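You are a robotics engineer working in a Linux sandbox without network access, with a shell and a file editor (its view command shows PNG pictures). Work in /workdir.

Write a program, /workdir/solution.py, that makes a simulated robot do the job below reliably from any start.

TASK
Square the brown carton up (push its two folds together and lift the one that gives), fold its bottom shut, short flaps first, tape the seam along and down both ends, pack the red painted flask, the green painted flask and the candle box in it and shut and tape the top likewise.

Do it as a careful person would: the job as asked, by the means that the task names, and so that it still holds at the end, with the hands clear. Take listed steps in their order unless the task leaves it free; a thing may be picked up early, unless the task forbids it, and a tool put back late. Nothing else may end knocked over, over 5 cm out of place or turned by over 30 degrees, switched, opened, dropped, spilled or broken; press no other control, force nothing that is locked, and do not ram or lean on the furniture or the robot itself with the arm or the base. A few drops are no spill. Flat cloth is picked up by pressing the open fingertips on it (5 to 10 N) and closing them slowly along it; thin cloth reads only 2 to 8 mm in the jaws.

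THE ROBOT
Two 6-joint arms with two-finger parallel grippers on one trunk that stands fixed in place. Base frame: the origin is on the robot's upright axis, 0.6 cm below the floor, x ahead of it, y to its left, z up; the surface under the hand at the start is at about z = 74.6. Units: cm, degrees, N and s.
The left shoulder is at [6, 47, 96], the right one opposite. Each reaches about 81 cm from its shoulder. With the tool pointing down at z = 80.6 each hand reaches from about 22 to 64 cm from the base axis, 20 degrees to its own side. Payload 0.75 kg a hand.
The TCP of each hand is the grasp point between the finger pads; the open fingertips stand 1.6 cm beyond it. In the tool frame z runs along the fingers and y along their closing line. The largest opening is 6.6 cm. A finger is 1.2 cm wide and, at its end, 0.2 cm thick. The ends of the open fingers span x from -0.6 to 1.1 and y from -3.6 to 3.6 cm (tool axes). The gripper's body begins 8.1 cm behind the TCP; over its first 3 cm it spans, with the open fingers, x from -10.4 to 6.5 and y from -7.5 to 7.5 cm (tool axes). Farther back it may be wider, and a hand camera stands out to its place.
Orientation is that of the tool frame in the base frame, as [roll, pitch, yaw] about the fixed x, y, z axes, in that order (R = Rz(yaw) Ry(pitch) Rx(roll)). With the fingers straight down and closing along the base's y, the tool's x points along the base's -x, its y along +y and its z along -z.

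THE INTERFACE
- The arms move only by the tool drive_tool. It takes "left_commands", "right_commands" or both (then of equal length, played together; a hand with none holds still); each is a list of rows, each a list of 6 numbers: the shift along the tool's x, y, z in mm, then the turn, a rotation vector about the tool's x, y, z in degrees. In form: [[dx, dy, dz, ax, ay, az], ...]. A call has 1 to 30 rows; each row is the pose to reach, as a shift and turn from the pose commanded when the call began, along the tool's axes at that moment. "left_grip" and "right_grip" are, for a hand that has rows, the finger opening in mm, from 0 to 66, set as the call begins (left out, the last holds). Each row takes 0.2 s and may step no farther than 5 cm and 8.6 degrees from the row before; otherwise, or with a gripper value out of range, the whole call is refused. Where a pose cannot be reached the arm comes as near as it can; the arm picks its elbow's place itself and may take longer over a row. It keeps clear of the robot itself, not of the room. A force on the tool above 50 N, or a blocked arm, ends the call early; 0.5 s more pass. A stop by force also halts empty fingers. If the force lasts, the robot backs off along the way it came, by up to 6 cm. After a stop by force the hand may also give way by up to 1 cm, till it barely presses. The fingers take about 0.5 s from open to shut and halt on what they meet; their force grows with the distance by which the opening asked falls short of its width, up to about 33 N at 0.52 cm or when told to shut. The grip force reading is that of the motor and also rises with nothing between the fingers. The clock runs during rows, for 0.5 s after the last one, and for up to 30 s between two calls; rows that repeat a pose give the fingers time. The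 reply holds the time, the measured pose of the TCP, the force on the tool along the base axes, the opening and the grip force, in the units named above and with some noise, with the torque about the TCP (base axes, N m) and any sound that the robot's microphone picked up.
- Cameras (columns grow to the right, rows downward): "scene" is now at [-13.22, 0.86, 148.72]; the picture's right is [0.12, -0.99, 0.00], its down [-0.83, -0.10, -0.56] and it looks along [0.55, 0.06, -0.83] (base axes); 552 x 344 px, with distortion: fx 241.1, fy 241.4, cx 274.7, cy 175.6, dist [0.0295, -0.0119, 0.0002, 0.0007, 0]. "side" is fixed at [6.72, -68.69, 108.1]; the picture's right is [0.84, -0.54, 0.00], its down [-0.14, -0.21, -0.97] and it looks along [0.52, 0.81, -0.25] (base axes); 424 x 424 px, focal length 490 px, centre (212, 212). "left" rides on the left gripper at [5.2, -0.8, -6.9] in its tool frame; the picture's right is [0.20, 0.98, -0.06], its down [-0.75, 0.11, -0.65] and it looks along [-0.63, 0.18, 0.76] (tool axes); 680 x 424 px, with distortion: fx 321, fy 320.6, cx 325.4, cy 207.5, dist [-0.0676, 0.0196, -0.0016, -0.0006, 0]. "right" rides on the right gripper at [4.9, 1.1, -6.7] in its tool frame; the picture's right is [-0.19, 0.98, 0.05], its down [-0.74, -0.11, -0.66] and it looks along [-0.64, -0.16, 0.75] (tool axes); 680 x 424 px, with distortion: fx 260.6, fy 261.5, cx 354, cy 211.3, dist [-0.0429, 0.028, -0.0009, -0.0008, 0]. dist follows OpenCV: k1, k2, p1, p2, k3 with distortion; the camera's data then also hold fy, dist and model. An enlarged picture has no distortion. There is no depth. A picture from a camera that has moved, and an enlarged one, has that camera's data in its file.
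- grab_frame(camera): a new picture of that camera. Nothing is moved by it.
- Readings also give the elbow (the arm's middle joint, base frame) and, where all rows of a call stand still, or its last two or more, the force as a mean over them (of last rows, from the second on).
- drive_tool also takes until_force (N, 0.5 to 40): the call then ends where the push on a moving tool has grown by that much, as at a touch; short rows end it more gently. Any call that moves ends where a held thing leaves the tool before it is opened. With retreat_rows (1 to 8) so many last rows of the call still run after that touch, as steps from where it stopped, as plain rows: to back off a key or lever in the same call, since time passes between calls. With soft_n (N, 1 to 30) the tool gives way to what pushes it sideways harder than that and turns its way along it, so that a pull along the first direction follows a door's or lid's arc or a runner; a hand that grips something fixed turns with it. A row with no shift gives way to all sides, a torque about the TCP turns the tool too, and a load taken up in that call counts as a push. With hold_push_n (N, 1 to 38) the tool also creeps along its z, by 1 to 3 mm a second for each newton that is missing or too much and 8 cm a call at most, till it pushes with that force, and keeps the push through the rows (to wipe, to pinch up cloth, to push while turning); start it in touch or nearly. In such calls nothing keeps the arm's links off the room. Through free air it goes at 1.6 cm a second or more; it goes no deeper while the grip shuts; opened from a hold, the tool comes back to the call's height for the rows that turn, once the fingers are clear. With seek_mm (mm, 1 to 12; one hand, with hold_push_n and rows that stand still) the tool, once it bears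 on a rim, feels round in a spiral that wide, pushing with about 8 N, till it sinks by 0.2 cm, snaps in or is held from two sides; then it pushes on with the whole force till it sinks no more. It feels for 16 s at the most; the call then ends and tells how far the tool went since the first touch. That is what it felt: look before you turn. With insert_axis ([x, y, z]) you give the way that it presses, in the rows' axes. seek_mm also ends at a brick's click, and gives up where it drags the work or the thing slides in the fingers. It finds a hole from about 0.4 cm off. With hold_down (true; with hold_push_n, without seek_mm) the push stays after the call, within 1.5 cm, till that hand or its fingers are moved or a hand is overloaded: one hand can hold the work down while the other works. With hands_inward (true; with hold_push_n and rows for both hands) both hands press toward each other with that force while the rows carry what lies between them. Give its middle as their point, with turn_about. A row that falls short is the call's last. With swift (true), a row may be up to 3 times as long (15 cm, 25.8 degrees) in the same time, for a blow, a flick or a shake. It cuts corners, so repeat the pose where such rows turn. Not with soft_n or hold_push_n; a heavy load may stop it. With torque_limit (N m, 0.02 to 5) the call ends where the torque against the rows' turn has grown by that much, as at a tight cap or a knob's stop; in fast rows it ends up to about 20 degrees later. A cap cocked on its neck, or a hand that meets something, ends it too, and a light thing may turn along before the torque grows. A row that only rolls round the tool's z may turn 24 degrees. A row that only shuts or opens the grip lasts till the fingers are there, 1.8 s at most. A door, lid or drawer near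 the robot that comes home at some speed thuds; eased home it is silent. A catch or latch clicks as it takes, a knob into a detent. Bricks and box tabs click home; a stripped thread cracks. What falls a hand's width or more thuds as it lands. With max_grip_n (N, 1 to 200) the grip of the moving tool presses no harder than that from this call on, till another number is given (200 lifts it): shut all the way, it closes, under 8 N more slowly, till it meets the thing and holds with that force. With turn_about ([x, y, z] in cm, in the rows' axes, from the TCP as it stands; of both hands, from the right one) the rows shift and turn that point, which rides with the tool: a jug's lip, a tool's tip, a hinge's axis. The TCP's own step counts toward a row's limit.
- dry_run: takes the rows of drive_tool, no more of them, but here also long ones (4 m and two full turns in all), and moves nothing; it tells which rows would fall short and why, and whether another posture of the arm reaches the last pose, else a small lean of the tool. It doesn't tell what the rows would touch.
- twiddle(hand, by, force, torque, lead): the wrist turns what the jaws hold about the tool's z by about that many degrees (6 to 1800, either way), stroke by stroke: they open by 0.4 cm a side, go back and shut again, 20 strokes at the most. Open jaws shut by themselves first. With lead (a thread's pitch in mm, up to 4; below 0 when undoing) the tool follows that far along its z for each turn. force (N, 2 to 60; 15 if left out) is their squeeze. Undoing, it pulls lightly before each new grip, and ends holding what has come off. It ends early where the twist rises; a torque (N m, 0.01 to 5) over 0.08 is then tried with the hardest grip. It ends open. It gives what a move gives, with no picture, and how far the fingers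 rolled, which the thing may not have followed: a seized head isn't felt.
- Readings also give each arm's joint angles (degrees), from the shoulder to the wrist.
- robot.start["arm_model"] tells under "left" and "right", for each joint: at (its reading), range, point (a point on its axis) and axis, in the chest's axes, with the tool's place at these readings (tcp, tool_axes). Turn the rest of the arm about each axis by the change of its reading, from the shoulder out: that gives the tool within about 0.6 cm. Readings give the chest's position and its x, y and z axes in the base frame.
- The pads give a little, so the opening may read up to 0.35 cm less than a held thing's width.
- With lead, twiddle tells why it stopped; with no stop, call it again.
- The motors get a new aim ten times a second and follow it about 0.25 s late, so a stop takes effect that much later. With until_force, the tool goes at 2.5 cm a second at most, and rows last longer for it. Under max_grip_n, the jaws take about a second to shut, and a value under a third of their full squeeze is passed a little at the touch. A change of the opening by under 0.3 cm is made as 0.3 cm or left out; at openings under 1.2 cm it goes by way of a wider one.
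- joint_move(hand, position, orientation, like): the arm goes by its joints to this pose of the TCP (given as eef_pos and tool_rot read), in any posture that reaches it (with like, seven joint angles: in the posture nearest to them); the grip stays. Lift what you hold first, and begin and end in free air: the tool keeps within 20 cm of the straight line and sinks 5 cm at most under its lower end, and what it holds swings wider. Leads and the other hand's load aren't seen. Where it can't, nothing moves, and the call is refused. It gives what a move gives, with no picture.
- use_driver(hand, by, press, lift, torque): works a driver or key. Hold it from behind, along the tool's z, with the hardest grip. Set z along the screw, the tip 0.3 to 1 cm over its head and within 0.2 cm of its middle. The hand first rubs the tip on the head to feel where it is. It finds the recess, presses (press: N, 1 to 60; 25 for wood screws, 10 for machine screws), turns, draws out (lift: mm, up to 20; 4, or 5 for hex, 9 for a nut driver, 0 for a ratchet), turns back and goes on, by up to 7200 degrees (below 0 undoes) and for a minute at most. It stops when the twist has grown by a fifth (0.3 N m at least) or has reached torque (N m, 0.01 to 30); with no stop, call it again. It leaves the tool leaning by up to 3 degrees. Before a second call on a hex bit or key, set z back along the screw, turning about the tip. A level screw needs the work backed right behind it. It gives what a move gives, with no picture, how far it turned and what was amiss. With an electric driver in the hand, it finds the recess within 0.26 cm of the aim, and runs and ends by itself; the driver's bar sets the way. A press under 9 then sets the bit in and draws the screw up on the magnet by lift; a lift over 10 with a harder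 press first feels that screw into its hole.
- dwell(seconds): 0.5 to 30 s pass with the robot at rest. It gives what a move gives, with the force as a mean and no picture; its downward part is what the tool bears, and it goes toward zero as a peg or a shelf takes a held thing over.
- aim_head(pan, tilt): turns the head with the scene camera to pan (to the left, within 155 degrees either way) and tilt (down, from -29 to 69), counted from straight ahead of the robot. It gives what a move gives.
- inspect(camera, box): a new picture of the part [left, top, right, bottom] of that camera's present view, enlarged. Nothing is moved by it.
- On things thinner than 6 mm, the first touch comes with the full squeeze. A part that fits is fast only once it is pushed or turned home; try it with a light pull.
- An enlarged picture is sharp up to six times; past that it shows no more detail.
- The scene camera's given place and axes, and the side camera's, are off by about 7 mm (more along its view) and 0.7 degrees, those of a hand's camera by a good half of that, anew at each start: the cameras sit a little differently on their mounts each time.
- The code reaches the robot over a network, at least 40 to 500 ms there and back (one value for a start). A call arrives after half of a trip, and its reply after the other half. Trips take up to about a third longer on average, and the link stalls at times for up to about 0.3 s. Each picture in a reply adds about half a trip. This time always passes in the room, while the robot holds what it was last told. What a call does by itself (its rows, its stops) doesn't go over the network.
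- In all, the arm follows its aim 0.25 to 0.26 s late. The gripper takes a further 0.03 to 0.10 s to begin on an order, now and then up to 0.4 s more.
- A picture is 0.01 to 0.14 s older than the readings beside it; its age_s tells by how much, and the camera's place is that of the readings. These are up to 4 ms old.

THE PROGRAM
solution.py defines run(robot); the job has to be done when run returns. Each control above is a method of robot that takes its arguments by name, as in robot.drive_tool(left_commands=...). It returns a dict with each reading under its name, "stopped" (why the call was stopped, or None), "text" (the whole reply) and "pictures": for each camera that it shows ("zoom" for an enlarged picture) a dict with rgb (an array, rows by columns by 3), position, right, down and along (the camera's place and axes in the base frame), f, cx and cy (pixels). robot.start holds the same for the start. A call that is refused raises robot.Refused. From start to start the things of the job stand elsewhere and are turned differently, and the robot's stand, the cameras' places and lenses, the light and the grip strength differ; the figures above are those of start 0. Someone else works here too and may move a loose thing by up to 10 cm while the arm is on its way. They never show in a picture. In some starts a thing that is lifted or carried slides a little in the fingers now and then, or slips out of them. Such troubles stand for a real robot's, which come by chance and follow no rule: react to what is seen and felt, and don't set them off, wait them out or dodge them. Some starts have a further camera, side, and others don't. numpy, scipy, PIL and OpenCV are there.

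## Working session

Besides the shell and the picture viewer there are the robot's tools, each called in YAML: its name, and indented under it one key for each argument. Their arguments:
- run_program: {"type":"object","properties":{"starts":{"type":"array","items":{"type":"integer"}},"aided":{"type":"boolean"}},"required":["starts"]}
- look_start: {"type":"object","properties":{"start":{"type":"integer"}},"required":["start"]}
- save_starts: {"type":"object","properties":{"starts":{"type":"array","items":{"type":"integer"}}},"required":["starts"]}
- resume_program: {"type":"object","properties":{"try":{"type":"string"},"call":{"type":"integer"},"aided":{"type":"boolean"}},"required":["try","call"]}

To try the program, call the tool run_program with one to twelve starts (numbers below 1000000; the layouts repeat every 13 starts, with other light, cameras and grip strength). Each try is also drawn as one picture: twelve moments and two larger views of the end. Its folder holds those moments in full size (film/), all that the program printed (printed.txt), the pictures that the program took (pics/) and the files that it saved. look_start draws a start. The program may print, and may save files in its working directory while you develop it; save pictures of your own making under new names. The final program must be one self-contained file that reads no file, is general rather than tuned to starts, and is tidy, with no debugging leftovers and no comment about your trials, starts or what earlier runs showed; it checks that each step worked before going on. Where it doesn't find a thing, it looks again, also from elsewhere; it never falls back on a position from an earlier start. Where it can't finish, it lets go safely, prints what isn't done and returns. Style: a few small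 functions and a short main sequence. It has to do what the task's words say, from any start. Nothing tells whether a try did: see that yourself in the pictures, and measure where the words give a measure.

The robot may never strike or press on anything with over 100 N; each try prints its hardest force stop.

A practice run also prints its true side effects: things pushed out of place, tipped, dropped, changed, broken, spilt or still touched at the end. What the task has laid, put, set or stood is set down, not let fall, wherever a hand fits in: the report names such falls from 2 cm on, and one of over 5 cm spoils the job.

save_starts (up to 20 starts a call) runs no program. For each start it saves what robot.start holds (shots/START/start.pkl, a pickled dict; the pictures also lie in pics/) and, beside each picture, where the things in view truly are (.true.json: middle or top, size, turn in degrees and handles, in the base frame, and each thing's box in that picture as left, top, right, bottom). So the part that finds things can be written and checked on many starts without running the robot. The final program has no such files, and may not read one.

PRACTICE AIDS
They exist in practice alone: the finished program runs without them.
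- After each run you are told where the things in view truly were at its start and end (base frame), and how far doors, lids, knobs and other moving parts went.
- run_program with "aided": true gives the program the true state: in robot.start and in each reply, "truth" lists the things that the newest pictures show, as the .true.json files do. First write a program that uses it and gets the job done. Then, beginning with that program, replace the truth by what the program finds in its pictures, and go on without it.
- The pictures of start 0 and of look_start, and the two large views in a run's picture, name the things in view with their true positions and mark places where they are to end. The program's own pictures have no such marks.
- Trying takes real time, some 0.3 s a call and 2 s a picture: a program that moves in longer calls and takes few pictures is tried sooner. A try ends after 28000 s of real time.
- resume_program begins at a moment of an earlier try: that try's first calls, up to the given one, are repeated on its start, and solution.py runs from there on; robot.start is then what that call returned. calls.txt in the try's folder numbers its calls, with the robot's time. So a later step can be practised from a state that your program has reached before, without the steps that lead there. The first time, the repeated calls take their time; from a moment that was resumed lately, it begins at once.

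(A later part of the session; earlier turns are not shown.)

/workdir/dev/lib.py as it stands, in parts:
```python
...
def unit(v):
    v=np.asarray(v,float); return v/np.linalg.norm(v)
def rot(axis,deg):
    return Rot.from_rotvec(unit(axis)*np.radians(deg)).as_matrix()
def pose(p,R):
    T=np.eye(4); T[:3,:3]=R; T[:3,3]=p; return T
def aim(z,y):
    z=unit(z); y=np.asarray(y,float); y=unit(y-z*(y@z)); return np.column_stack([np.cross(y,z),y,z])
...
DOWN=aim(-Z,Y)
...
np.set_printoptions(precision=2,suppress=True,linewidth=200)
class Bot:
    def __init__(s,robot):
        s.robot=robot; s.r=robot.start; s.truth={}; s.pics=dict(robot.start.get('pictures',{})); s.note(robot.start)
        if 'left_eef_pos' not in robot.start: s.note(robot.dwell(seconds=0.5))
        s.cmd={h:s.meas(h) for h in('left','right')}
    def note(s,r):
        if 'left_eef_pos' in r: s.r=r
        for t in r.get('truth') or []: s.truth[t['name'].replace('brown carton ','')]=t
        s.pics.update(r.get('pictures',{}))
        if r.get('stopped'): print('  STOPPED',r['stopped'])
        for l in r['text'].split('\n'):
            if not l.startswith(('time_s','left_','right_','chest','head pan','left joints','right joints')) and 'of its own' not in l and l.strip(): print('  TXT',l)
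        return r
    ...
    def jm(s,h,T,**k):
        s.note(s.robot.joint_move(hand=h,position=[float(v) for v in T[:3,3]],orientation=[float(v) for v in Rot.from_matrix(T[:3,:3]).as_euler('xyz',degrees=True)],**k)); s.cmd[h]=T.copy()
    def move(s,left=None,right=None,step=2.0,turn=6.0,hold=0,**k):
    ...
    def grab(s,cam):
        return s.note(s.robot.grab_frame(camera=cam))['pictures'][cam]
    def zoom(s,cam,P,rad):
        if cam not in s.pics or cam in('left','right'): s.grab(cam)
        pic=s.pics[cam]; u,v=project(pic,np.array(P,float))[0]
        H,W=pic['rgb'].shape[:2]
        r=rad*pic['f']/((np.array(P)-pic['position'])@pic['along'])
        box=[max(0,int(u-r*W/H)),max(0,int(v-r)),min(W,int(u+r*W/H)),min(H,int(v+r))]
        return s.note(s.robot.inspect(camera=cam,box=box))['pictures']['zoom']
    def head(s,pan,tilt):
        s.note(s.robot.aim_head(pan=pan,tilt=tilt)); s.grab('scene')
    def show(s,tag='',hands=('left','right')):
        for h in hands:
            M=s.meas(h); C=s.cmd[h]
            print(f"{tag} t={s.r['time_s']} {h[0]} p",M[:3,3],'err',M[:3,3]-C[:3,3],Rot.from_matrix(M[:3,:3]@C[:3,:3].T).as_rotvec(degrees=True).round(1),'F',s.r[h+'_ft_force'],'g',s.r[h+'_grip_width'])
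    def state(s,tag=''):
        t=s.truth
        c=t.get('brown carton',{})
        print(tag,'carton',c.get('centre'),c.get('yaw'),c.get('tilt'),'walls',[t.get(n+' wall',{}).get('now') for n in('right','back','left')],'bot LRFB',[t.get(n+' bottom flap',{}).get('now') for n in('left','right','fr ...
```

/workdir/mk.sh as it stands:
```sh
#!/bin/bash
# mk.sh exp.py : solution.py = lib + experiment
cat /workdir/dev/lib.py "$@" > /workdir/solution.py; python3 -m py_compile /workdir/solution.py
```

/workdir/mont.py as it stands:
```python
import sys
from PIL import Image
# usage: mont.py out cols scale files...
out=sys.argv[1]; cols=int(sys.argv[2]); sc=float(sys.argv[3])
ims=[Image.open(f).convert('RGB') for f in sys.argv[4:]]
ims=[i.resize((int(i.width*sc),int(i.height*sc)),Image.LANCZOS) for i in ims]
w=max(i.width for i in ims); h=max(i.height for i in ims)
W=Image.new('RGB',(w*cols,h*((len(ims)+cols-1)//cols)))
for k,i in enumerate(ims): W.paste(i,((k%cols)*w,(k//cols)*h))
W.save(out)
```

View /tmp/a.png

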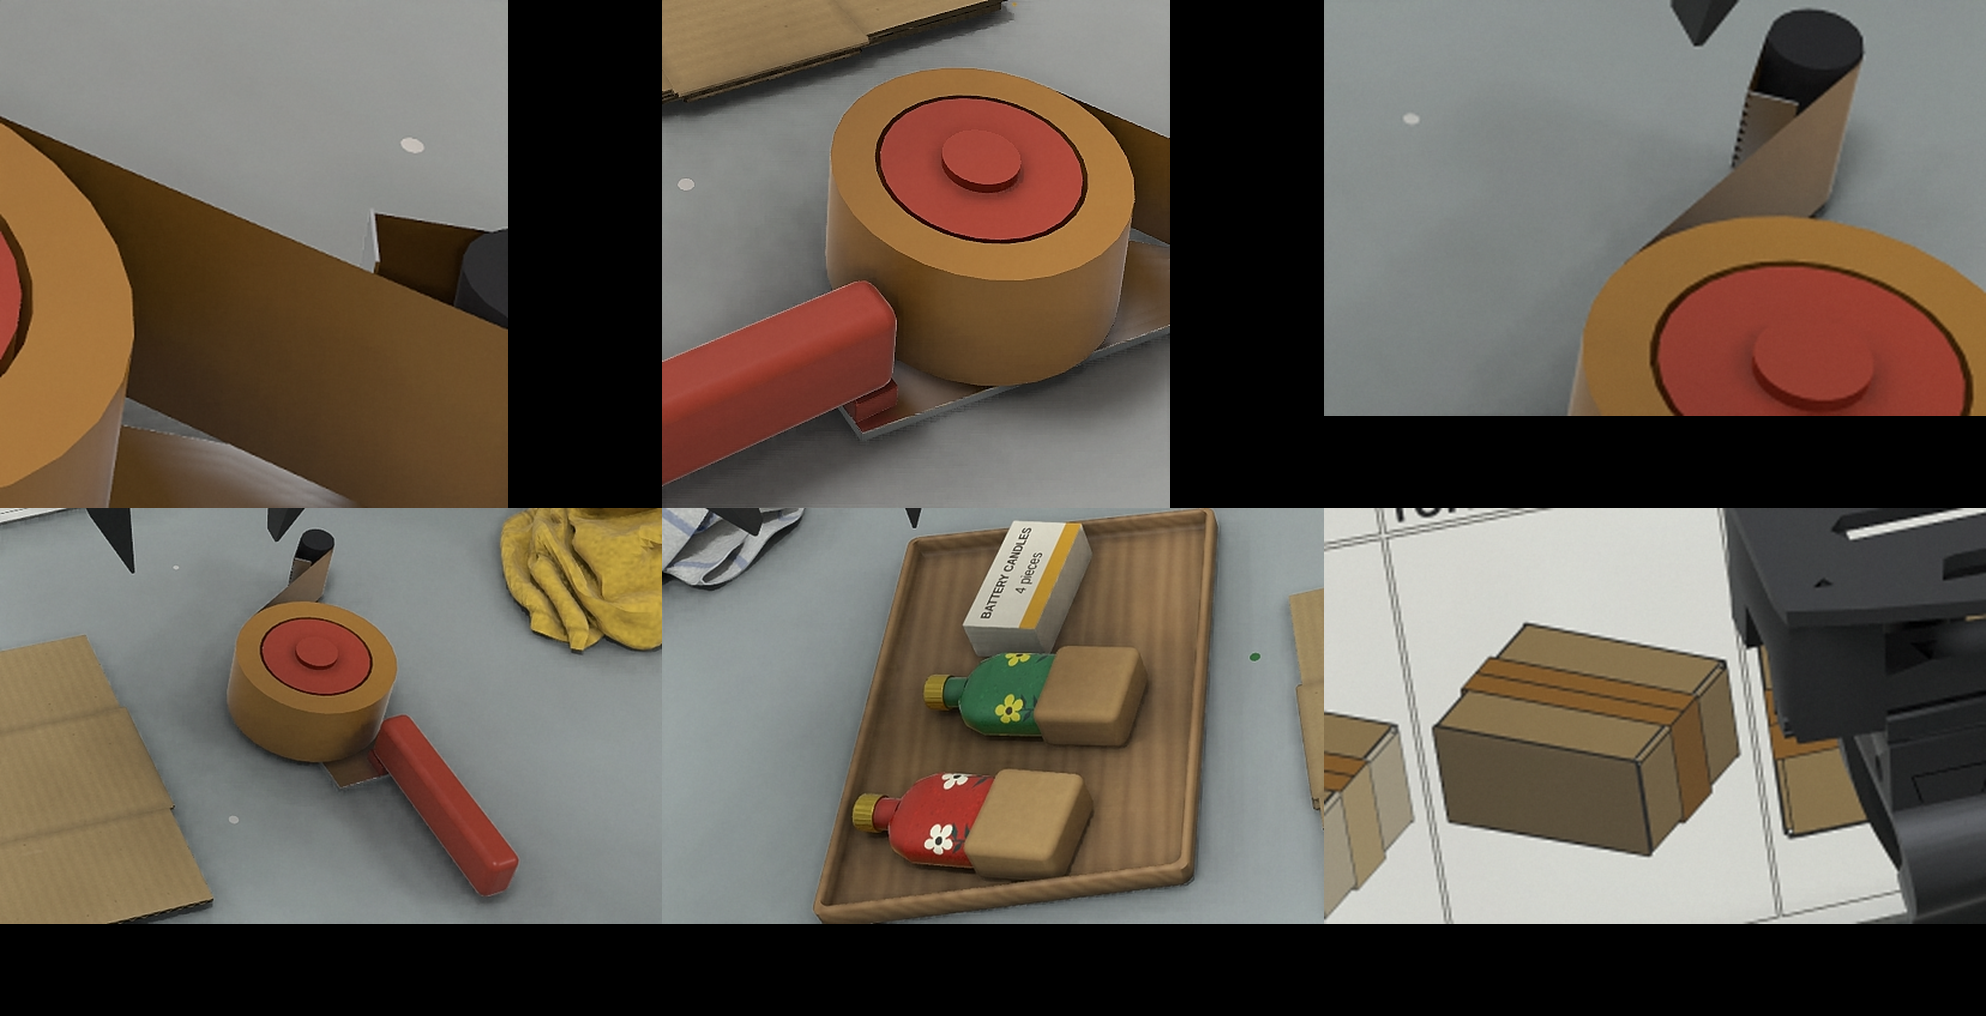

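```bash
cd /workdir; cat >> dev/lib.py <<'E'

def ik(h,T,flip=False):
    """joint angles (waist, shoulder, elbow, roll, bend, spin), or None"""
    sg=1 if h=='left' else -1
    w=T[:3,3]-20.0*T[:3,2]-np.array([6,47*sg,96.])
    az=np.degrees(np.arctan2(w[1],w[0])); r=np.hypot(w[0],w[1]); d=np.linalg.norm(w)
    a,c=30.58,30.0
    if d>a+c-0.01: return None
    up=np.degrees(np.arctan2(r,w[2])-np.arccos((a*a+d*d-c*c)/(2*a*d)))
    el=180-np.degrees(np.arccos((a*a+c*c-d*d)/(2*a*c)))
    F=rot(Z,az)@rot(Y,up+el)
    q5,q6,q7=Rot.from_matrix(F.T@T[:3,:3]).as_euler('ZYZ',degrees=True)
    if flip: q5,q6,q7=(q5+360)%360-180,-q6,(q7+360)%360-180
    return np.array([-az*sg,up-11.3,0,el+11.3,-sg*q5,q6,-sg*q7])
E
cat > /tmp/t.py <<'E'
import sys; sys.path.insert(0,'dev')
from lib import *
import pickle
s=pickle.load(open('shots/0/start.pkl','rb'))
for h in('left','right'):
    T=pose(s[h+'_eef_pos'],Rot.from_euler('xyz',s[h+'_tool_rot'],degrees=True).as_matrix())
    print(ik(h,T),s[h+'_joint angles'])
E
python3 /tmp/t.py
cat > dev/e2.py <<'E'
def run(robot):
    b=Bot(robot)
    t=b.truth['brown carton']; c=np.array(t['centre']); c[2]=t['foot_top_z'][0]
    u=rot(Z,t['yaw'])@X; v=np.cross(Z,u)
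    P=lambda a,bb,z: c+a*u+bb*v+z*Z
    def tip(p,R): return pose(p-1.6*R[:,2],R)
    b.head(0,52)
    RL=aim(u-Z,v); RR=aim(-u-Z,-v)
    print(ik('left',tip(P(-12,0,1),RL)),ik('right',tip(P(27,0,1),RR)))
    b.move(left=tip(P(-12.5,0,12),RL),right=tip(P(27.5,0,15),RR),step=3,left_grip=50,right_grip=50)
    b.move(left=tip(P(-12.5,0,3),RL),right=tip(P(27.5,0,3),RR)); b.show()
    print(b.r['left_joint angles'],b.r['right_joint angles'])
    b.zoom('scene',P(7,0,5),17)
    for z in(2,1.5,1,0.5):
        b.move(left=tip(P(-12.5,0,z),RL),right=tip(P(27.5,0,z),RR)); b.show(z)
    b.move(left=tip(P(-10.5,0,1.2),RL),right=tip(P(25.7,0,1.2),RR),step=.5); b.show()
    b.move(right=tip(P(24.7,0,1.2),RR),step=.5); b.show()
    b.zoom('scene',P(7,0,5),17); b.state()
    for a in(10,20,40,60,80,90):
        r=np.radians(a)
        b.move(right=tip(P(10+14.2*np.cos(r)+0.5,0,1+14.2*np.sin(r)),RR),step=1); b.show(a)
        b.zoom('scene',P(7,0,5),17); b.state()
    b.zoom('side',P(0,0,7),22)
    b.move(right=tip(P(28,0,16),RR),step=1)
    b.zoom('scene',P(7,0,5),17); b.state()
E
./mk.sh dev/e2.py
```

```text
[23.58 14.2   0.   82.58  0.04 84.07 23.48] [23.6, 14.3, 0.0, 82.5, 0.0, 84.1, 23.4]
[55.22 32.34  0.   51.01 -0.02 97.73 55.01] [55.2, 32.4, 0.0, 51.0, 0.0, 97.7, 55.0]
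```

run_program:
  starts: [2]
  aided: true

```text
start 2: the program ran to its end; ended at 29 s after 27 calls; force stops 0; side effects: the hand isn't clear of carton; picture: runs/004_start2/film.png
truly, at the start (base frame, cm): brown carton middle [45.2, -2.1, 75.1], turned -90.0 degrees; red painted flask middle [49.3, 22.9, 77.1], turned 73.0 degrees; brown carton inside top [41.2, -2.1, 82.8], turned -90.0 degrees; green painted flask middle [41.1, 27.8, 77.1], turned -84.0 degrees; candle box middle [57.5, 23.0, 77.0], turned -122.0 degrees; order tray middle [49.0, 24.3, 75.8], turned -99.0 degrees; brown carton back bottom flap middle [36.7, -17.1, 76.0], turned to 0.0 degrees (shut 90.0, open 0.0); brown carton front bottom flap middle [36.8, -2.1, 75.1], turned to 0.0 degrees (shut 90.0, open 0.0); brown carton left bottom flap middle [37.2, 0.4, 75.8], turned to 0.0 degrees (shut 90.0, open 0.0); brown carton right bottom flap middle [37.1, -19.6, 75.4], turned to -0.0 degrees (shut 90.0, open 0.0); brown carton back wall middle [45.1, -17.1, 76.0], turned to 178.0 degrees (shut 90.0, open 0.0); brown carton left wall middle [45.2, 0.4, 75.8], turned to 2.0 degrees (shut 90.0, open 0.0); brown carton back top flap middle [53.5, -17.2, 76.0], turned to 0.0 degrees (shut 90.0, open 0.0); brown carton left top flap middle [53.2, 0.3, 75.8], turned to 0.0 degrees (shut 90.0, open 0.0); brown carton front top flap middle [53.6, -2.2, 75.1], turned to 0.0 degrees (shut 90.0, open 0.0); checked cloth middle [71.2, 49.9, 77.0], its own corners [[78.0, 49.3, 78.0], [76.5, 41.9, 75.1], [77.1, 43.8, 77.8], [67.5, 60.9, 75.0]], 22% lying open
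truly, at the end (base frame, cm): brown carton middle [45.1, -1.2, 75.1], turned -90.0 degrees; red painted flask middle [49.3, 22.9, 77.1], turned 73.0 degrees; brown carton inside top [41.1, -1.2, 82.8], turned -90.0 degrees; green painted flask middle [41.1, 27.8, 77.1], turned -84.0 degrees; candle box middle [57.5, 23.0, 77.0], turned -122.0 degrees; brown carton left wall middle [45.1, 1.3, 75.8], turned to 2.0 degrees (shut 90.0, open 0.0); brown carton left top flap middle [53.1, 1.4, 75.8], turned to 0.0 degrees (shut 90.0, open 0.0); brown carton left bottom flap middle [37.1, 1.3, 75.8], turned to 0.0 degrees (shut 90.0, open 0.0); brown carton front top flap middle [53.5, -1.1, 75.1], turned to 0.0 degrees (shut 90.0, open 0.0); brown carton front bottom flap middle [36.7, -1.2, 75.1], turned to 0.0 degrees (shut 90.0, open 0.0); order tray middle [49.0, 24.3, 75.8], turned -99.0 degrees; red tape gun middle [47.0, -41.7, 77.8], turned -9.0 degrees; brown carton back wall middle [45.2, -16.2, 76.0], turned to 178.0 degrees (shut 90.0, open 0.0); brown carton right bottom flap middle [37.2, -18.7, 75.4], turned to -0.0 degrees (shut 90.0, open 0.0); brown carton right top flap middle [53.2, -18.6, 75.4], turned to -0.0 degrees (shut 90.0, open 0.0); brown carton back bottom flap middle [36.8, -16.2, 76.0], turned to 0.0 degrees (shut 90.0, open 0.0)
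truly, parts that move: brown carton back bottom flap turns from 90 (shut) to 0 (open) degrees: 0 at the start, 0 to 0 on the way, 0 at the end; brown carton front bottom flap turns from 90 (shut) to 0 (open) degrees: 0 at the start, 0 to 0 on the way, 0 at the end; brown carton left bottom flap turns from 90 (shut) to 0 (open) degrees: 0 at the start, 0 to 0 on the way, 0 at the end; brown carton right bottom flap turns from 90 (shut) to 0 (open) degrees: -0 at the start, -0 to -0 on the way, -0 at the end; brown carton back wall turns from 90 (shut) to 0 (open) degrees: 178 at the start, 178 to 178 on the way, 178 at the end; brown carton left wall turns from 90 (shut) to 0 (open) degrees: 2 at the start, 2 to 2 on the way, 2 at the end; brown carton back top flap turns from 90 (shut) to 0 (open) degrees: 0 at the start, 0 to 0 on the way, 0 at the end; brown carton left top flap turns from 90 (shut) to 0 (open) degrees: 0 at the start, 0 to 0 on the way, 0 at the end
 77.52] err [0.19 0.21 0.29] [ 0.3 -0.4 -0. ] F [-5.7, 3.2, 3.0] g 5.0
 t=12.6 r p [ 44.76 -28.7   77.03] err [-0.44  0.23 -0.2 ] [0.7 0.8 0.2] F [-3.0, -0.7, -0.6] g 5.0
 t=13.7 l p [45.4   9.71 77.53] err [0.2  0.18 0.3 ] [ 0.3 -0.4 -0. ] F [-4.5, 3.5, 3.0] g 5.0
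 t=13.7 r p [ 44.81 -27.77  77.09] err [-0.39  0.16 -0.14] [0.7 0.7 0.2] F [-3.2, -1.3, 0.6] g 5.0
 carton [45.1, -1.2, 75.1] -89.0 0 walls [None, 178.0, 2.0] bot LRFB [0.0, -0.0, 0.0, 0.0] top [0.0, None, 0.0, 0.0]
10 t=15.1 l p [45.4   9.71 77.53] err [0.2  0.18 0.3 ] [ 0.3 -0.4 -0. ] F [-4.3, 4.1, 3.8] g 5.0
10 t=15.1 r p [ 44.93 -27.46  78.71] err [-0.27  0.26 -0.79] [ 0.5  1.2 -0.3] F [2.7, 0.3, -6.0] g 5.0
 carton [45.1, -1.2, 75.1] -90.0 0 walls [None, 178.0, 2.0] bot LRFB [0.0, -0.0, 0.0, 0.0] top [0.0, None, 0.0, 0.0]
20 t=16.6 l p [45.4   9.71 77.53] err [0.2  0.18 0.3 ] [ 0.3 -0.4 -0. ] F [-5.1, 3.9, 2.9] g 5.0
20 t=16.6 r p [ 45.11 -26.94  81.35] err [-0.09  0.14 -0.54] [ 0.6  0.7 -0.2] F [6.8, 1.3, -4.4] g 5.0
 carton [45.1, -1.2, 75.1] -90.0 0 walls [None, 178.0, 2.0] bot LRFB [0.0, -0.0, 0.0, 0.0] top [0.0, None, 0.0, 0.0]
40 t=18.5 l p [45.4   9.71 77.53] err [0.2  0.18 0.3 ] [ 0.3 -0.4 -0. ] F [-5.2, 3.1, 4.2] g 5.0
40 t=18.5 r p [ 44.77 -24.46  85.16] err [-0.43  0.15 -1.  ] [ 0.3  1.5 -0.2] F [0.5, -0.1, -5.4] g 5.0
 carton [45.1, -1.2, 75.1] -90.0 0 walls [None, 178.0, 2.0] bot LRFB [0.0, -0.0, 0.0, 0.0] top [0.0, None, 0.0, 0.0]
60 t=20.3 l p [45.4   9.71 77.53] err [0.2  0.18 0.3 ] [ 0.3 -0.4 -0. ] F [-5.0, 3.4, 2.7] g 5.0
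60 t=20.3 r p [ 44.79 -20.91  88.41] err [-0.41 -0.08 -0.92] [ 0.2  1.5 -0. ] F [0.1, -0.6, -4.0] g 5.0
 carton [45.1, -1.2, 75.1] -90.0 0 walls [None, 178.0, 2.0] bot LRFB [0.0, -0.0, 0.0, 0.0] top [0.0, None, 0.0, 0.0]
80 t=22.2 l p [45.4   9.71 77.53] err [0.2  0.18 0.3 ] [ 0.3 -0.4 -0. ] F [-4.8, 4.1, 2.8] g 5.0
80 t=22.2 r p [ 44.87 -16.26  90.6 ] err [-0.33 -0.06 -0.42] [0.3 1.  0.1] F [-3.0, -1.2, -2.0] g 5.0
 carton [45.1, -1.2, 75.1] -90.0 0 walls [None, 178.0, 2.0] bot LRFB [0.0, -0.0, 0.0, 0.0] top [0.0, None, 0.0, 0.0]
90 t=23.7 l p [45.4   9.71 77.53] err [0.2  0.18 0.3 ] [ 0.3 -0.4 -0. ] F [-5.1, 3.1, 3.1] g 5.0
90 t=23.7 r p [ 44.93 -13.79  91.5 ] err [-0.27 -0.06  0.27] [0.5 0.3 0.1] F [-7.6, -4.5, 1.0] g 5.0
 carton [45.1, -1.2, 75.1] -90.0 0 walls [None, 178.0, 2.0] bot LRFB [0.0, -0.0, 0.0, 0.0] top [0.0, None, 0.0, 0.0]
 carton [45.1, -1.2, 75.1] -90.0 0 walls [None, 178.0, 2.0] bot LRFB [0.0, -0.0, 0.0, 0.0] top [0.0, None, 0.0, 0.0]
```

```bash
cd /workdir; cat > last.sh <<'E'
#!/bin/bash
# last.sh cols scale [glob]: montage of newest run's pictures into /tmp/a.png
d=$(ls -d /workdir/runs/* | sort -V | tail -1)
python3 /workdir/mont.py /tmp/a.png $1 $2 $(ls $d/pics/${3:-*zoom.png} | sort -V)
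E
chmod +x last.sh; ./last.sh 4 0.8; cat $(ls -d runs/* | tail -1)/printed.txt
```

```text
  TXT taken
[  29.11   43.48    0.     95.     71.13   40.76 -117.5 ] [   3.83   37.13    0.    109.71   63.8    51.84 -136.05]
 t=7.3 l p [45.36 11.7  79.38] err [0.16 0.17 0.35] [ 0.3 -0.6 -0.1] F [-2.0, 1.9, 2.3] g 5.0
 t=7.3 r p [ 45.3  -30.36  79.59] err [0.1  0.37 0.56] [ 0.9 -0.3  0.2] F [0.7, -1.1, 2.3] g 5.0
[28.4, 39.9, 0.0, 96.1, 67.9, 41.7, -114.6] [3.4, 33.6, 0.0, 110.1, 62.2, 54.0, -133.5]
2 t=8.4 l p [45.27 11.75 78.34] err [0.07 0.22 0.31] [ 0.3 -0.4 -0.1] F [-3.5, 1.6, 2.9] g 5.0
2 t=8.4 r p [ 45.19 -30.37  78.48] err [-0.01  0.36  0.45] [ 0.9 -0.1  0.1] F [-1.4, -1.0, 2.8] g 5.0
1.5 t=9.3 l p [45.24 11.8  77.74] err [0.04 0.27 0.21] [ 0.4 -0.2  0. ] F [-3.9, 2.5, 3.7] g 5.0
1.5 t=9.3 r p [ 45.09 -30.38  77.88] err [-0.11  0.35  0.35] [0.8 0.  0.1] F [-2.6, -0.3, 3.6] g 5.0
1 t=10.1 l p [45.22 11.79 77.28] err [0.02 0.26 0.25] [ 0.4 -0.2 -0.1] F [-4.8, 3.1, 4.1] g 5.0
1 t=10.1 r p [ 45.04 -30.33  77.41] err [-0.16  0.4   0.38] [ 0.9 -0.2  0.5] F [-5.5, -1.1, 4.2] g 4.97
0.5 t=11.0 l p [45.26 11.77 76.84] err [0.06 0.24 0.31] [ 0.4 -0.3 -0. ] F [-5.1, 2.9, 3.8] g 5.0
0.5 t=11.0 r p [ 45.03 -30.04  77.11] err [-0.17  0.69  0.58] [ 1.1 -0.8  1. ] F [-4.3, 0.3, 7.6] g 5.0
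 t=12.6 l p [45.39  9.74 77.52] err [0.19 0.21 0.29] [ 0.3 -0.4 -0. ] F [-5.7, 3.2, 3.0] g 5.0
 t=12.6 r p [ 44.76 -28.7   77.03] err [-0.44  0.23 -0.2 ] [0.7 0.8 0.2] F [-3.0, -0.7, -0.6] g 5.0
 t=13.7 l p [45.4   9.71 77.53] err [0.2  0.18 0.3 ] [ 0.3 -0.4 -0. ] F [-4.5, 3.5, 3.0] g 5.0
 t=13.7 r p [ 44.81 -27.77  77.09] err [-0.39  0.16 -0.14] [0.7 0.7 0.2] F [-3.2, -1.3, 0.6] g 5.0
 carton [45.1, -1.2, 75.1] -89.0 0 walls [None, 178.0, 2.0] bot LRFB [0.0, -0.0, 0.0, 0.0] top [0.0, None, 0.0, 0.0]
10 t=15.1 l p [45.4   9.71 77.53] err [0.2  0.18 0.3 ] [ 0.3 -0.4 -0. ] F [-4.3, 4.1, 3.8] g 5.0
10 t=15.1 r p [ 44.93 -27.46  78.71] err [-0.27  0.26 -0.79] [ 0.5  1.2 -0.3] F [2.7, 0.3, -6.0] g 5.0
 carton [45.1, -1.2, 75.1] -90.0 0 walls [None, 178.0, 2.0] bot LRFB [0.0, -0.0, 0.0, 0.0] top [0.0, None, 0.0, 0.0]
20 t=16.6 l p [45.4   9.71 77.53] err [0.2  0.18 0.3 ] [ 0.3 -0.4 -0. ] F [-5.1, 3.9, 2.9] g 5.0
20 t=16.6 r p [ 45.11 -26.94  81.35] err [-0.09  0.14 -0.54] [ 0.6  0.7 -0.2] F [6.8, 1.3, -4.4] g 5.0
 carton [45.1, -1.2, 75.1] -90.0 0 walls [None, 178.0, 2.0] bot LRFB [0.0, -0.0, 0.0, 0.0] top [0.0, None, 0.0, 0.0]
40 t=18.5 l p [45.4   9.71 77.53] err [0.2  0.18 0.3 ] [ 0.3 -0.4 -0. ] F [-5.2, 3.1, 4.2] g 5.0
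40 t=18.5 r p [ 44.77 -24.46  85.16] err [-0.43  0.15 -1.  ] [ 0.3  1.5 -0.2] F [0.5, -0.1, -5.4] g 5.0
 carton [45.1, -1.2, 75.1] -90.0 0 walls [None, 178.0, 2.0] bot LRFB [0.0, -0.0, 0.0, 0.0] top [0.0, None, 0.0, 0.0]
60 t=20.3 l p [45.4   9.71 77.53] err [0.2  0.18 0.3 ] [ 0.3 -0.4 -0. ] F [-5.0, 3.4, 2.7] g 5.0
60 t=20.3 r p [ 44.79 -20.91  88.41] err [-0.41 -0.08 -0.92] [ 0.2  1.5 -0. ] F [0.1, -0.6, -4.0] g 5.0
 carton [45.1, -1.2, 75.1] -90.0 0 walls [None, 178.0, 2.0] bot LRFB [0.0, -0.0, 0.0, 0.0] top [0.0, None, 0.0, 0.0]
80 t=22.2 l p [45.4   9.71 77.53] err [0.2  0.18 0.3 ] [ 0.3 -0.4 -0. ] F [-4.8, 4.1, 2.8] g 5.0
80 t=22.2 r p [ 44.87 -16.26  90.6 ] err [-0.33 -0.06 -0.42] [0.3 1.  0.1] F [-3.0, -1.2, -2.0] g 5.0
 carton [45.1, -1.2, 75.1] -90.0 0 walls [None, 178.0, 2.0] bot LRFB [0.0, -0.0, 0.0, 0.0] top [0.0, None, 0.0, 0.0]
90 t=23.7 l p [45.4   9.71 77.53] err [0.2  0.18 0.3 ] [ 0.3 -0.4 -0. ] F [-5.1, 3.1, 3.1] g 5.0
90 t=23.7 r p [ 44.93 -13.79  91.5 ] err [-0.27 -0.06  0.27] [0.5 0.3 0.1] F [-7.6, -4.5, 1.0] g 5.0
 carton [45.1, -1.2, 75.1] -90.0 0 walls [None, 178.0, 2.0] bot LRFB [0.0, -0.0, 0.0, 0.0] top [0.0, None, 0.0, 0.0]
 carton [45.1, -1.2, 75.1] -90.0 0 walls [None, 178.0, 2.0] bot LRFB [0.0, -0.0, 0.0, 0.0] top [0.0, None, 0.0, 0.0]
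```

View /tmp/a.png

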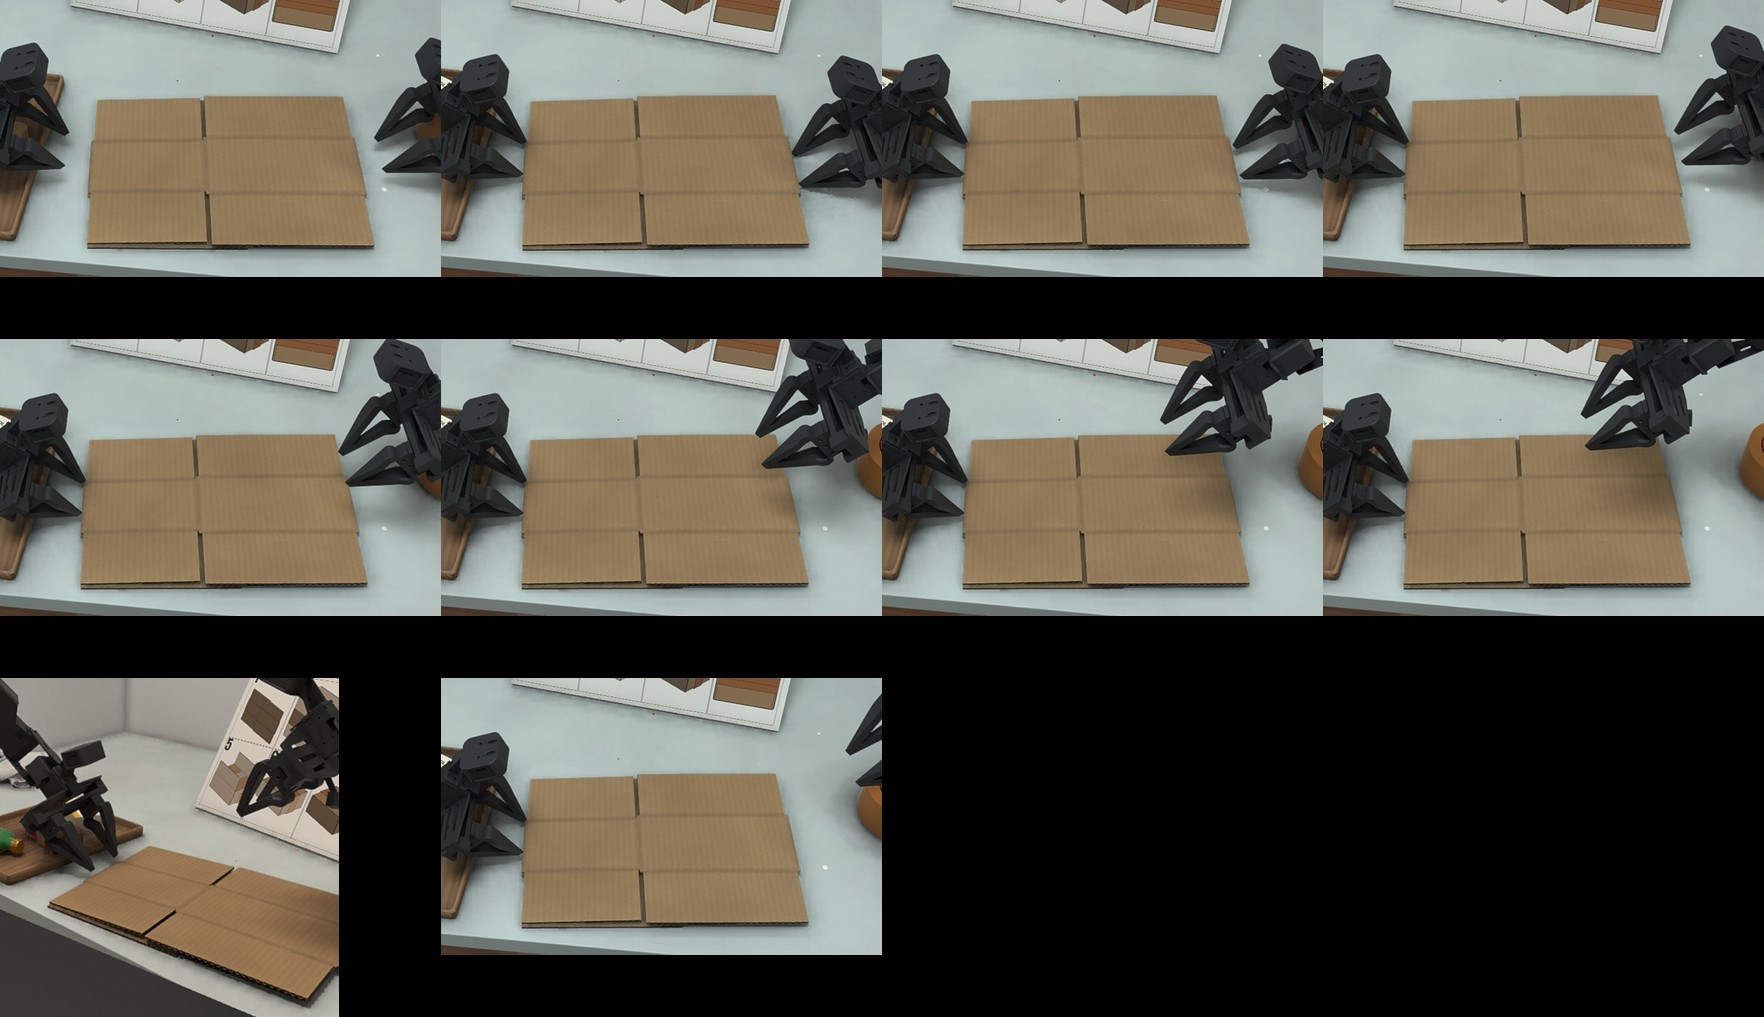

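```bash
cd /workdir; python3 - <<'E'
s=open('dev/lib.py').read()
s=s.replace("and 'of its own' not in l and l.strip()","and 'of its own' not in l and l.strip() not in('','taken')")
s=s.replace("""print(f"{tag} t={s.r['time_s']} {h[0]} p",M[:3,3],'err',M[:3,3]-C[:3,3],Rot.from_matrix(M[:3,:3]@C[:3,:3].T).as_rotvec(degrees=True).round(1),'F',s.r[h+'_ft_force'],'g',s.r[h+'_grip_width'])""",
"""print(f"{tag} {h[0]} p",fm(M[:3,3]),'e',fm(M[:3,3]-C[:3,3]),'F',fm(s.r[h+'_ft_force'],0),'g',s.r[h+'_grip_width'])""")
s=s.replace("class Bot:","def fm(v,n=1): return ','.join('-' if x is None else f'{x:.{n}f}' for x in v)\ndef tip(p,R): return pose(p-1.6*R[:,2],R)\nclass Bot:")
i=s.index("        print(tag,'carton'"); j=s.index("\n",i)
s=s[:i]+"""        print(tag,'C',fm(c.get('centre')),c.get('yaw'),c.get('tilt'),'W',fm([t.get(n+' wall',{}).get('now') for n in('right','back','left')],0),'bot',fm([t.get(n+' bottom flap',{}).get('now') for n in('left','right','front','back')],0),'top',fm([t.get(n+' top flap',{}).get('now') for n in('left','right','front','back')],0))"""+s[j:]
open('dev/lib.py','w').write(s)
E
cat > dev/e2.py <<'E'
def run(robot):
    b=Bot(robot)
    t=b.truth['brown carton']; c=np.array(t['centre']); c[2]=t['foot_top_z'][0]
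    u=rot(Z,t['yaw'])@X; v=np.cross(Z,u)
    P=lambda a,bb,z: c+a*u+bb*v+z*Z
    b.head(0,52)
    RL=aim(u-Z,v); RR=aim(-u-Z,-v)
    b.jm('left',tip(P(-12.5,0,15),RL)); b.jm('right',tip(P(27.5,0,18),RR))
    print(robot.dry_run(right_commands=[[0,0,0,0,0,0],[0,0,-900,0,0,0]])['text'])
    b.move(left=tip(P(-11.5,0,3),RL),right=tip(P(27.5,0,3),RR),left_grip=50,right_grip=50)
    b.move(left=tip(P(-11.5,0,-.4),RL),right=tip(P(27.5,0,.6),RR),step=.7); b.show()
    b.move(right=tip(P(23.5,0,.8),RR),step=.5); b.show()
    def look(tag): b.zoom('scene',P(3,0,7),17); b.state(tag)
    look(0)
    def arc(a,ex,R=14.2):
        r=np.radians(a); return tip(P(10+R*np.cos(r)+ex,0,1+R*np.sin(r)),RR)
    for a in(10,20,40,60,90):
        b.move(right=arc(a,-1),step=.7); b.show(a,['right'])
        look(a)
    b.zoom('side',P(0,0,7),22)
    b.move(right=[arc(60,3),arc(20,3)],step=1)
    look('rel')
    robot.dwell(seconds=10); look('rel')
E
./mk.sh dev/e2.py
```

```text
(no output)
```

run_program:
  starts: [2]
  aided: true

```text
start 2: the program ran to its end; ended at 42 s after 24 calls; force stops 0; side effects: carton left is still touched; gift red is still touched; picture: runs/005_start2/film.png
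truly, at the start (base frame, cm): brown carton middle [45.2, -2.1, 75.1], turned -90.0 degrees; red painted flask middle [49.3, 22.9, 77.1], turned 73.0 degrees; brown carton inside top [41.2, -2.1, 82.8], turned -90.0 degrees; green painted flask middle [41.1, 27.8, 77.1], turned -84.0 degrees; candle box middle [57.5, 23.0, 77.0], turned -122.0 degrees; order tray middle [49.0, 24.3, 75.8], turned -99.0 degrees; brown carton back bottom flap middle [36.7, -17.1, 76.0], turned to 0.0 degrees (shut 90.0, open 0.0); brown carton front bottom flap middle [36.8, -2.1, 75.1], turned to 0.0 degrees (shut 90.0, open 0.0); brown carton left bottom flap middle [37.2, 0.4, 75.8], turned to 0.0 degrees (shut 90.0, open 0.0); brown carton right bottom flap middle [37.1, -19.6, 75.4], turned to -0.0 degrees (shut 90.0, open 0.0); brown carton back wall middle [45.1, -17.1, 76.0], turned to 178.0 degrees (shut 90.0, open 0.0); brown carton left wall middle [45.2, 0.4, 75.8], turned to 2.0 degrees (shut 90.0, open 0.0); brown carton back top flap middle [53.5, -17.2, 76.0], turned to 0.0 degrees (shut 90.0, open 0.0); brown carton left top flap middle [53.2, 0.3, 75.8], turned to 0.0 degrees (shut 90.0, open 0.0); brown carton front top flap middle [53.6, -2.2, 75.1], turned to 0.0 degrees (shut 90.0, open 0.0); checked cloth middle [71.2, 49.9, 77.0], its own corners [[78.0, 49.3, 78.0], [76.5, 41.9, 75.1], [77.1, 43.8, 77.8], [67.5, 60.9, 75.0]], 22% lying open
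truly, at the end (base frame, cm): brown carton middle [45.8, -0.1, 75.1], turned -92.0 degrees; red painted flask middle [49.5, 23.0, 77.1], turned 75.0 degrees; brown carton inside top [41.8, 0.0, 82.8], turned -92.0 degrees; green painted flask middle [41.2, 27.8, 77.1], turned -84.0 degrees; candle box middle [57.6, 23.1, 77.0], turned -122.0 degrees; brown carton left wall middle [45.8, 2.4, 75.8], turned to 2.0 degrees (shut 90.0, open 0.0); brown carton left bottom flap middle [37.9, 2.6, 75.8], turned to 0.0 degrees (shut 90.0, open 0.0); brown carton left top flap middle [53.8, 2.2, 75.8], turned to 0.0 degrees (shut 90.0, open 0.0); brown carton right wall middle [45.3, -17.6, 75.4], turned to 2.0 degrees (shut 90.0, open 0.0); brown carton front bottom flap middle [37.4, 0.1, 75.1], turned to 0.0 degrees (shut 90.0, open 0.0); order tray middle [49.1, 24.4, 75.8], turned -99.0 degrees; brown carton front top flap middle [54.2, -0.3, 75.1], turned to 0.0 degrees (shut 90.0, open 0.0); red tape gun middle [46.7, -42.7, 77.8], turned -10.0 degrees; brown carton back wall middle [45.4, -15.1, 76.0], turned to 178.0 degrees (shut 90.0, open 0.0); brown carton right bottom flap middle [37.3, -17.4, 75.4], turned to -0.0 degrees (shut 90.0, open 0.0); brown carton right top flap middle [53.3, -17.8, 75.4], turned to -0.0 degrees (shut 90.0, open 0.0)
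truly, parts that move: brown carton back bottom flap turns from 90 (shut) to 0 (open) degrees: 0 at the start, 0 to 0 on the way, 0 at the end; brown carton front bottom flap turns from 90 (shut) to 0 (open) degrees: 0 at the start, 0 to 0 on the way, 0 at the end; brown carton left bottom flap turns from 90 (shut) to 0 (open) degrees: 0 at the start, 0 to 0 on the way, 0 at the end; brown carton right bottom flap turns from 90 (shut) to 0 (open) degrees: -0 at the start, -0 to -0 on the way, -0 at the end; brown carton back wall turns from 90 (shut) to 0 (open) degrees: 178 at the start, 178 to 178 on the way, 178 at the end; brown carton left wall turns from 90 (shut) to 0 (open) degrees: 2 at the start, 2 to 2 on the way, 2 at the end; brown carton back top flap turns from 90 (shut) to 0 (open) degrees: 0 at the start, 0 to 0 on the way, 0 at the end; brown carton left top flap turns from 90 (shut) to 0 (open) degrees: 0 at the start, 0 to 0 on the way, 0 at the end
right hand would fall short: row 2 (row 2: joint 5 at its end (1 is at the shoulder); short by 55.5 cm and 0.0 degrees; no clear posture reaches the last pose from here)
 l p 44.9,10.9,76.6 e -0.3,0.3,1.0 F -18,19,30 g 5.29
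 r p 44.8,-30.5,76.8 e -0.4,0.2,0.1 F -8,-1,13 g 4.93
 l p 44.9,10.9,76.6 e -0.3,0.4,0.9 F -18,18,29 g 5.33
 r p 45.2,-30.3,76.8 e -0.0,-3.6,-0.0 F -27,-26,32 g 4.36
0 C 45.2,-2.1,75.1 -90.0 0 W -,178,2 bot 0,-0,0,0 top 0,-,0,0
10 r p 44.4,-26.6,77.9 e -0.8,-0.4,-1.6 F -1,0,-6 g 5.0
10 C 45.8,0.0,75.1 -92.0 0 W -,178,2 bot 0,-0,0,0 top 0,-,0,0
20 r p 44.5,-25.9,80.3 e -0.7,-0.4,-1.6 F -1,1,-6 g 5.0
20 C 45.8,-0.1,75.1 -92.0 0 W -,178,2 bot 0,-0,0,0 top 0,-,0,0
40 r p 44.5,-23.4,84.4 e -0.7,-0.3,-1.7 F 1,0,-5 g 5.0
40 C 45.8,-0.1,75.1 -92.0 0 W -,178,2 bot 0,-0,0,0 top 0,-,0,0
60 r p 44.6,-19.8,87.5 e -0.6,-0.4,-1.9 F 1,0,-5 g 5.0
60 C 45.8,-0.1,75.1 -92.0 0 W -,178,2 bot 0,-0,0,0 top 0,-,0,0
90 r p 44.9,-12.5,90.5 e -0.4,-0.3,-0.7 F -6,-4,0 g 5.0
90 C 45.8,-0.1,75.1 -92.0 0 W -,178,2 bot 0,-0,0,0 top 0,-,0,0
rel C 45.8,-0.1,75.1 -92.0 0 W 2,178,2 bot 0,-0,0,0 top 0,-,0,0
rel C 45.8,-0.1,75.1 -92.0 0 W 2,178,2 bot 0,-0,0,0 top 0,-,0,0
```

```bash
cd /workdir; ./last.sh 3 0.8
```

```text
(no output)
```

View /tmp/a.png

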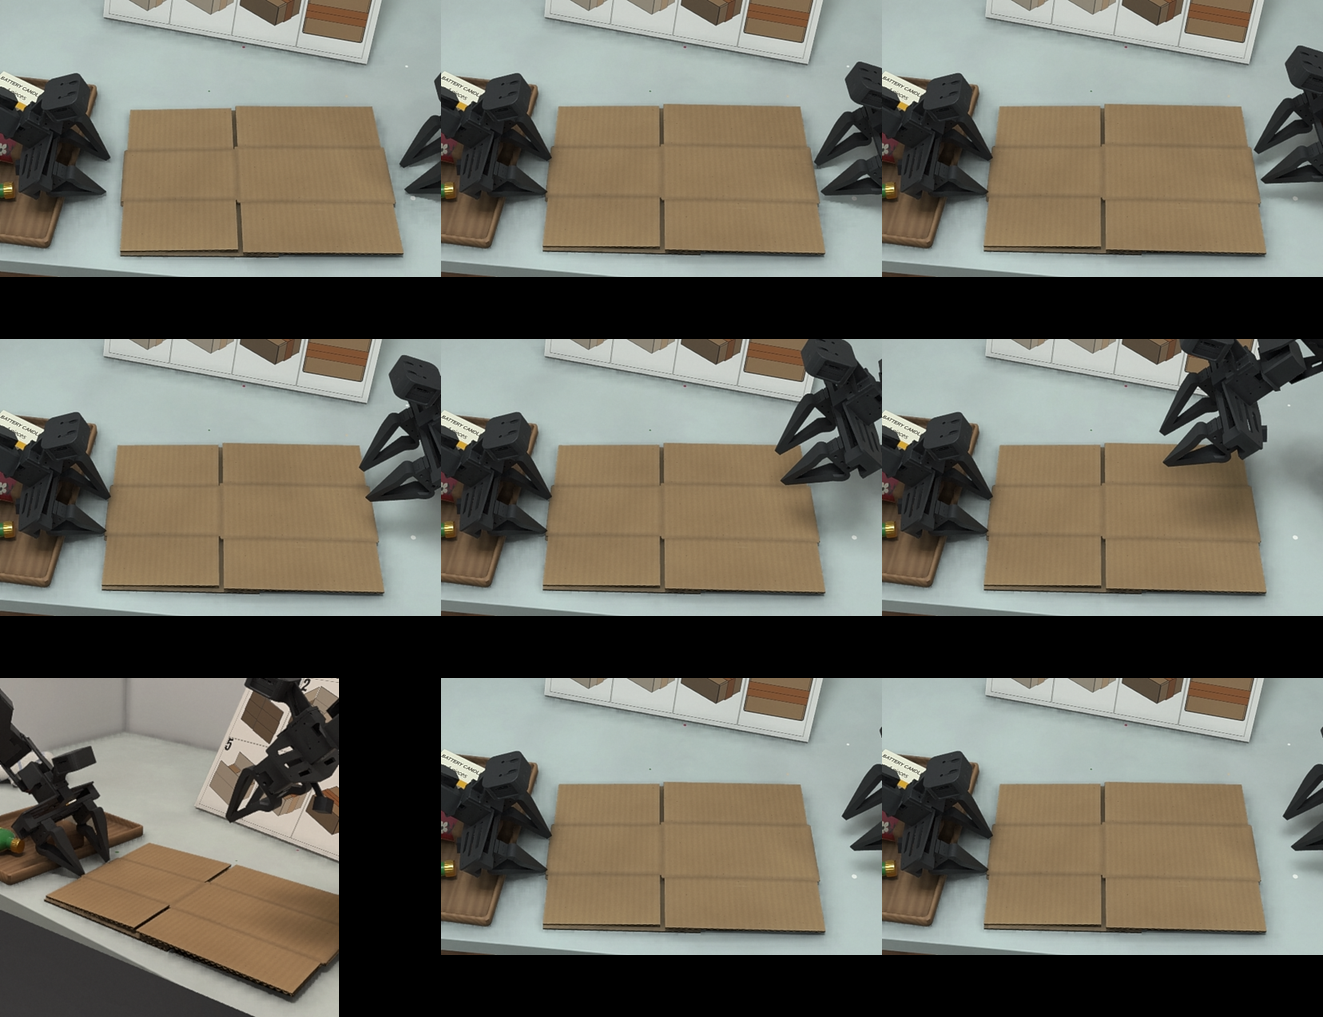

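```bash
cd /workdir; cat > dev/e3.py <<'E'
import pickle
def run(robot):
    b=Bot(robot); log=[]
    t=b.truth['brown carton']; c=np.array(t['centre']); c[2]=t['foot_top_z'][0]
    u=rot(Z,t['yaw'])@X; mid=c+7.5*u
    rng=np.random.default_rng(1)
    park={'left':pose([35,40,103],DOWN),'right':pose([35,-45,103],DOWN)}
    for h in park: b.jm(h,park[h])
    b.head(0,52); b.zoom('scene',mid,16)
    def rec(h,pic=None): log.append(dict(h=h,cmd=b.cmd[h].copy(),r={k:v for k,v in b.r.items() if k not in('pictures','text','truth')},pic=pic))
    for h,sg in(('left',1),('right',-1)):
        n=0
        while n<12:
            R=rot(Z,rng.uniform(-70,70))@DOWN
            R=rot(X,-sg*rng.uniform(-10,70))@rot(Y,rng.uniform(-10,45))@R
            al=R@np.array([-.63,.17*sg,.76]); dn=R@np.array([-.75,.11*sg,-.65])
            d=unit(al-0.25*dn)
            if d[2]>-0.55: continue
            cam=mid-d*rng.uniform(30,40)
            T=pose(cam-R@np.array([5,0,-6.8]),R)
            q=ik(h,T)
            if q is None or T[2,3]<92 or T[0,3]>mid[0]+5 or T[0,3]<25 or q[3]<35 or not 25<q[5]<120 or abs(q[4])>150 or abs(q[6])>160: continue
            try: b.jm(h,T,like=[float(x) for x in q])
            except robot.Refused as e: print(e); continue
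            n+=1; rec(h)
            for k in range(4):
                T2=pose(T[:3,3]+rng.normal(0,1.5,3),Rot.from_rotvec(rng.normal(0,.06,3)).as_matrix()@R)
                b.move(**{h:T2},step=1.5,turn=4); rec(h)
            rec(h,b.grab(h))
        b.jm(h,park[h])
    pickle.dump(dict(log=log,truth=b.truth,start=robot.start),open('cal.pkl','wb'))
E
./mk.sh dev/e3.py
```

```text
(no output)
```

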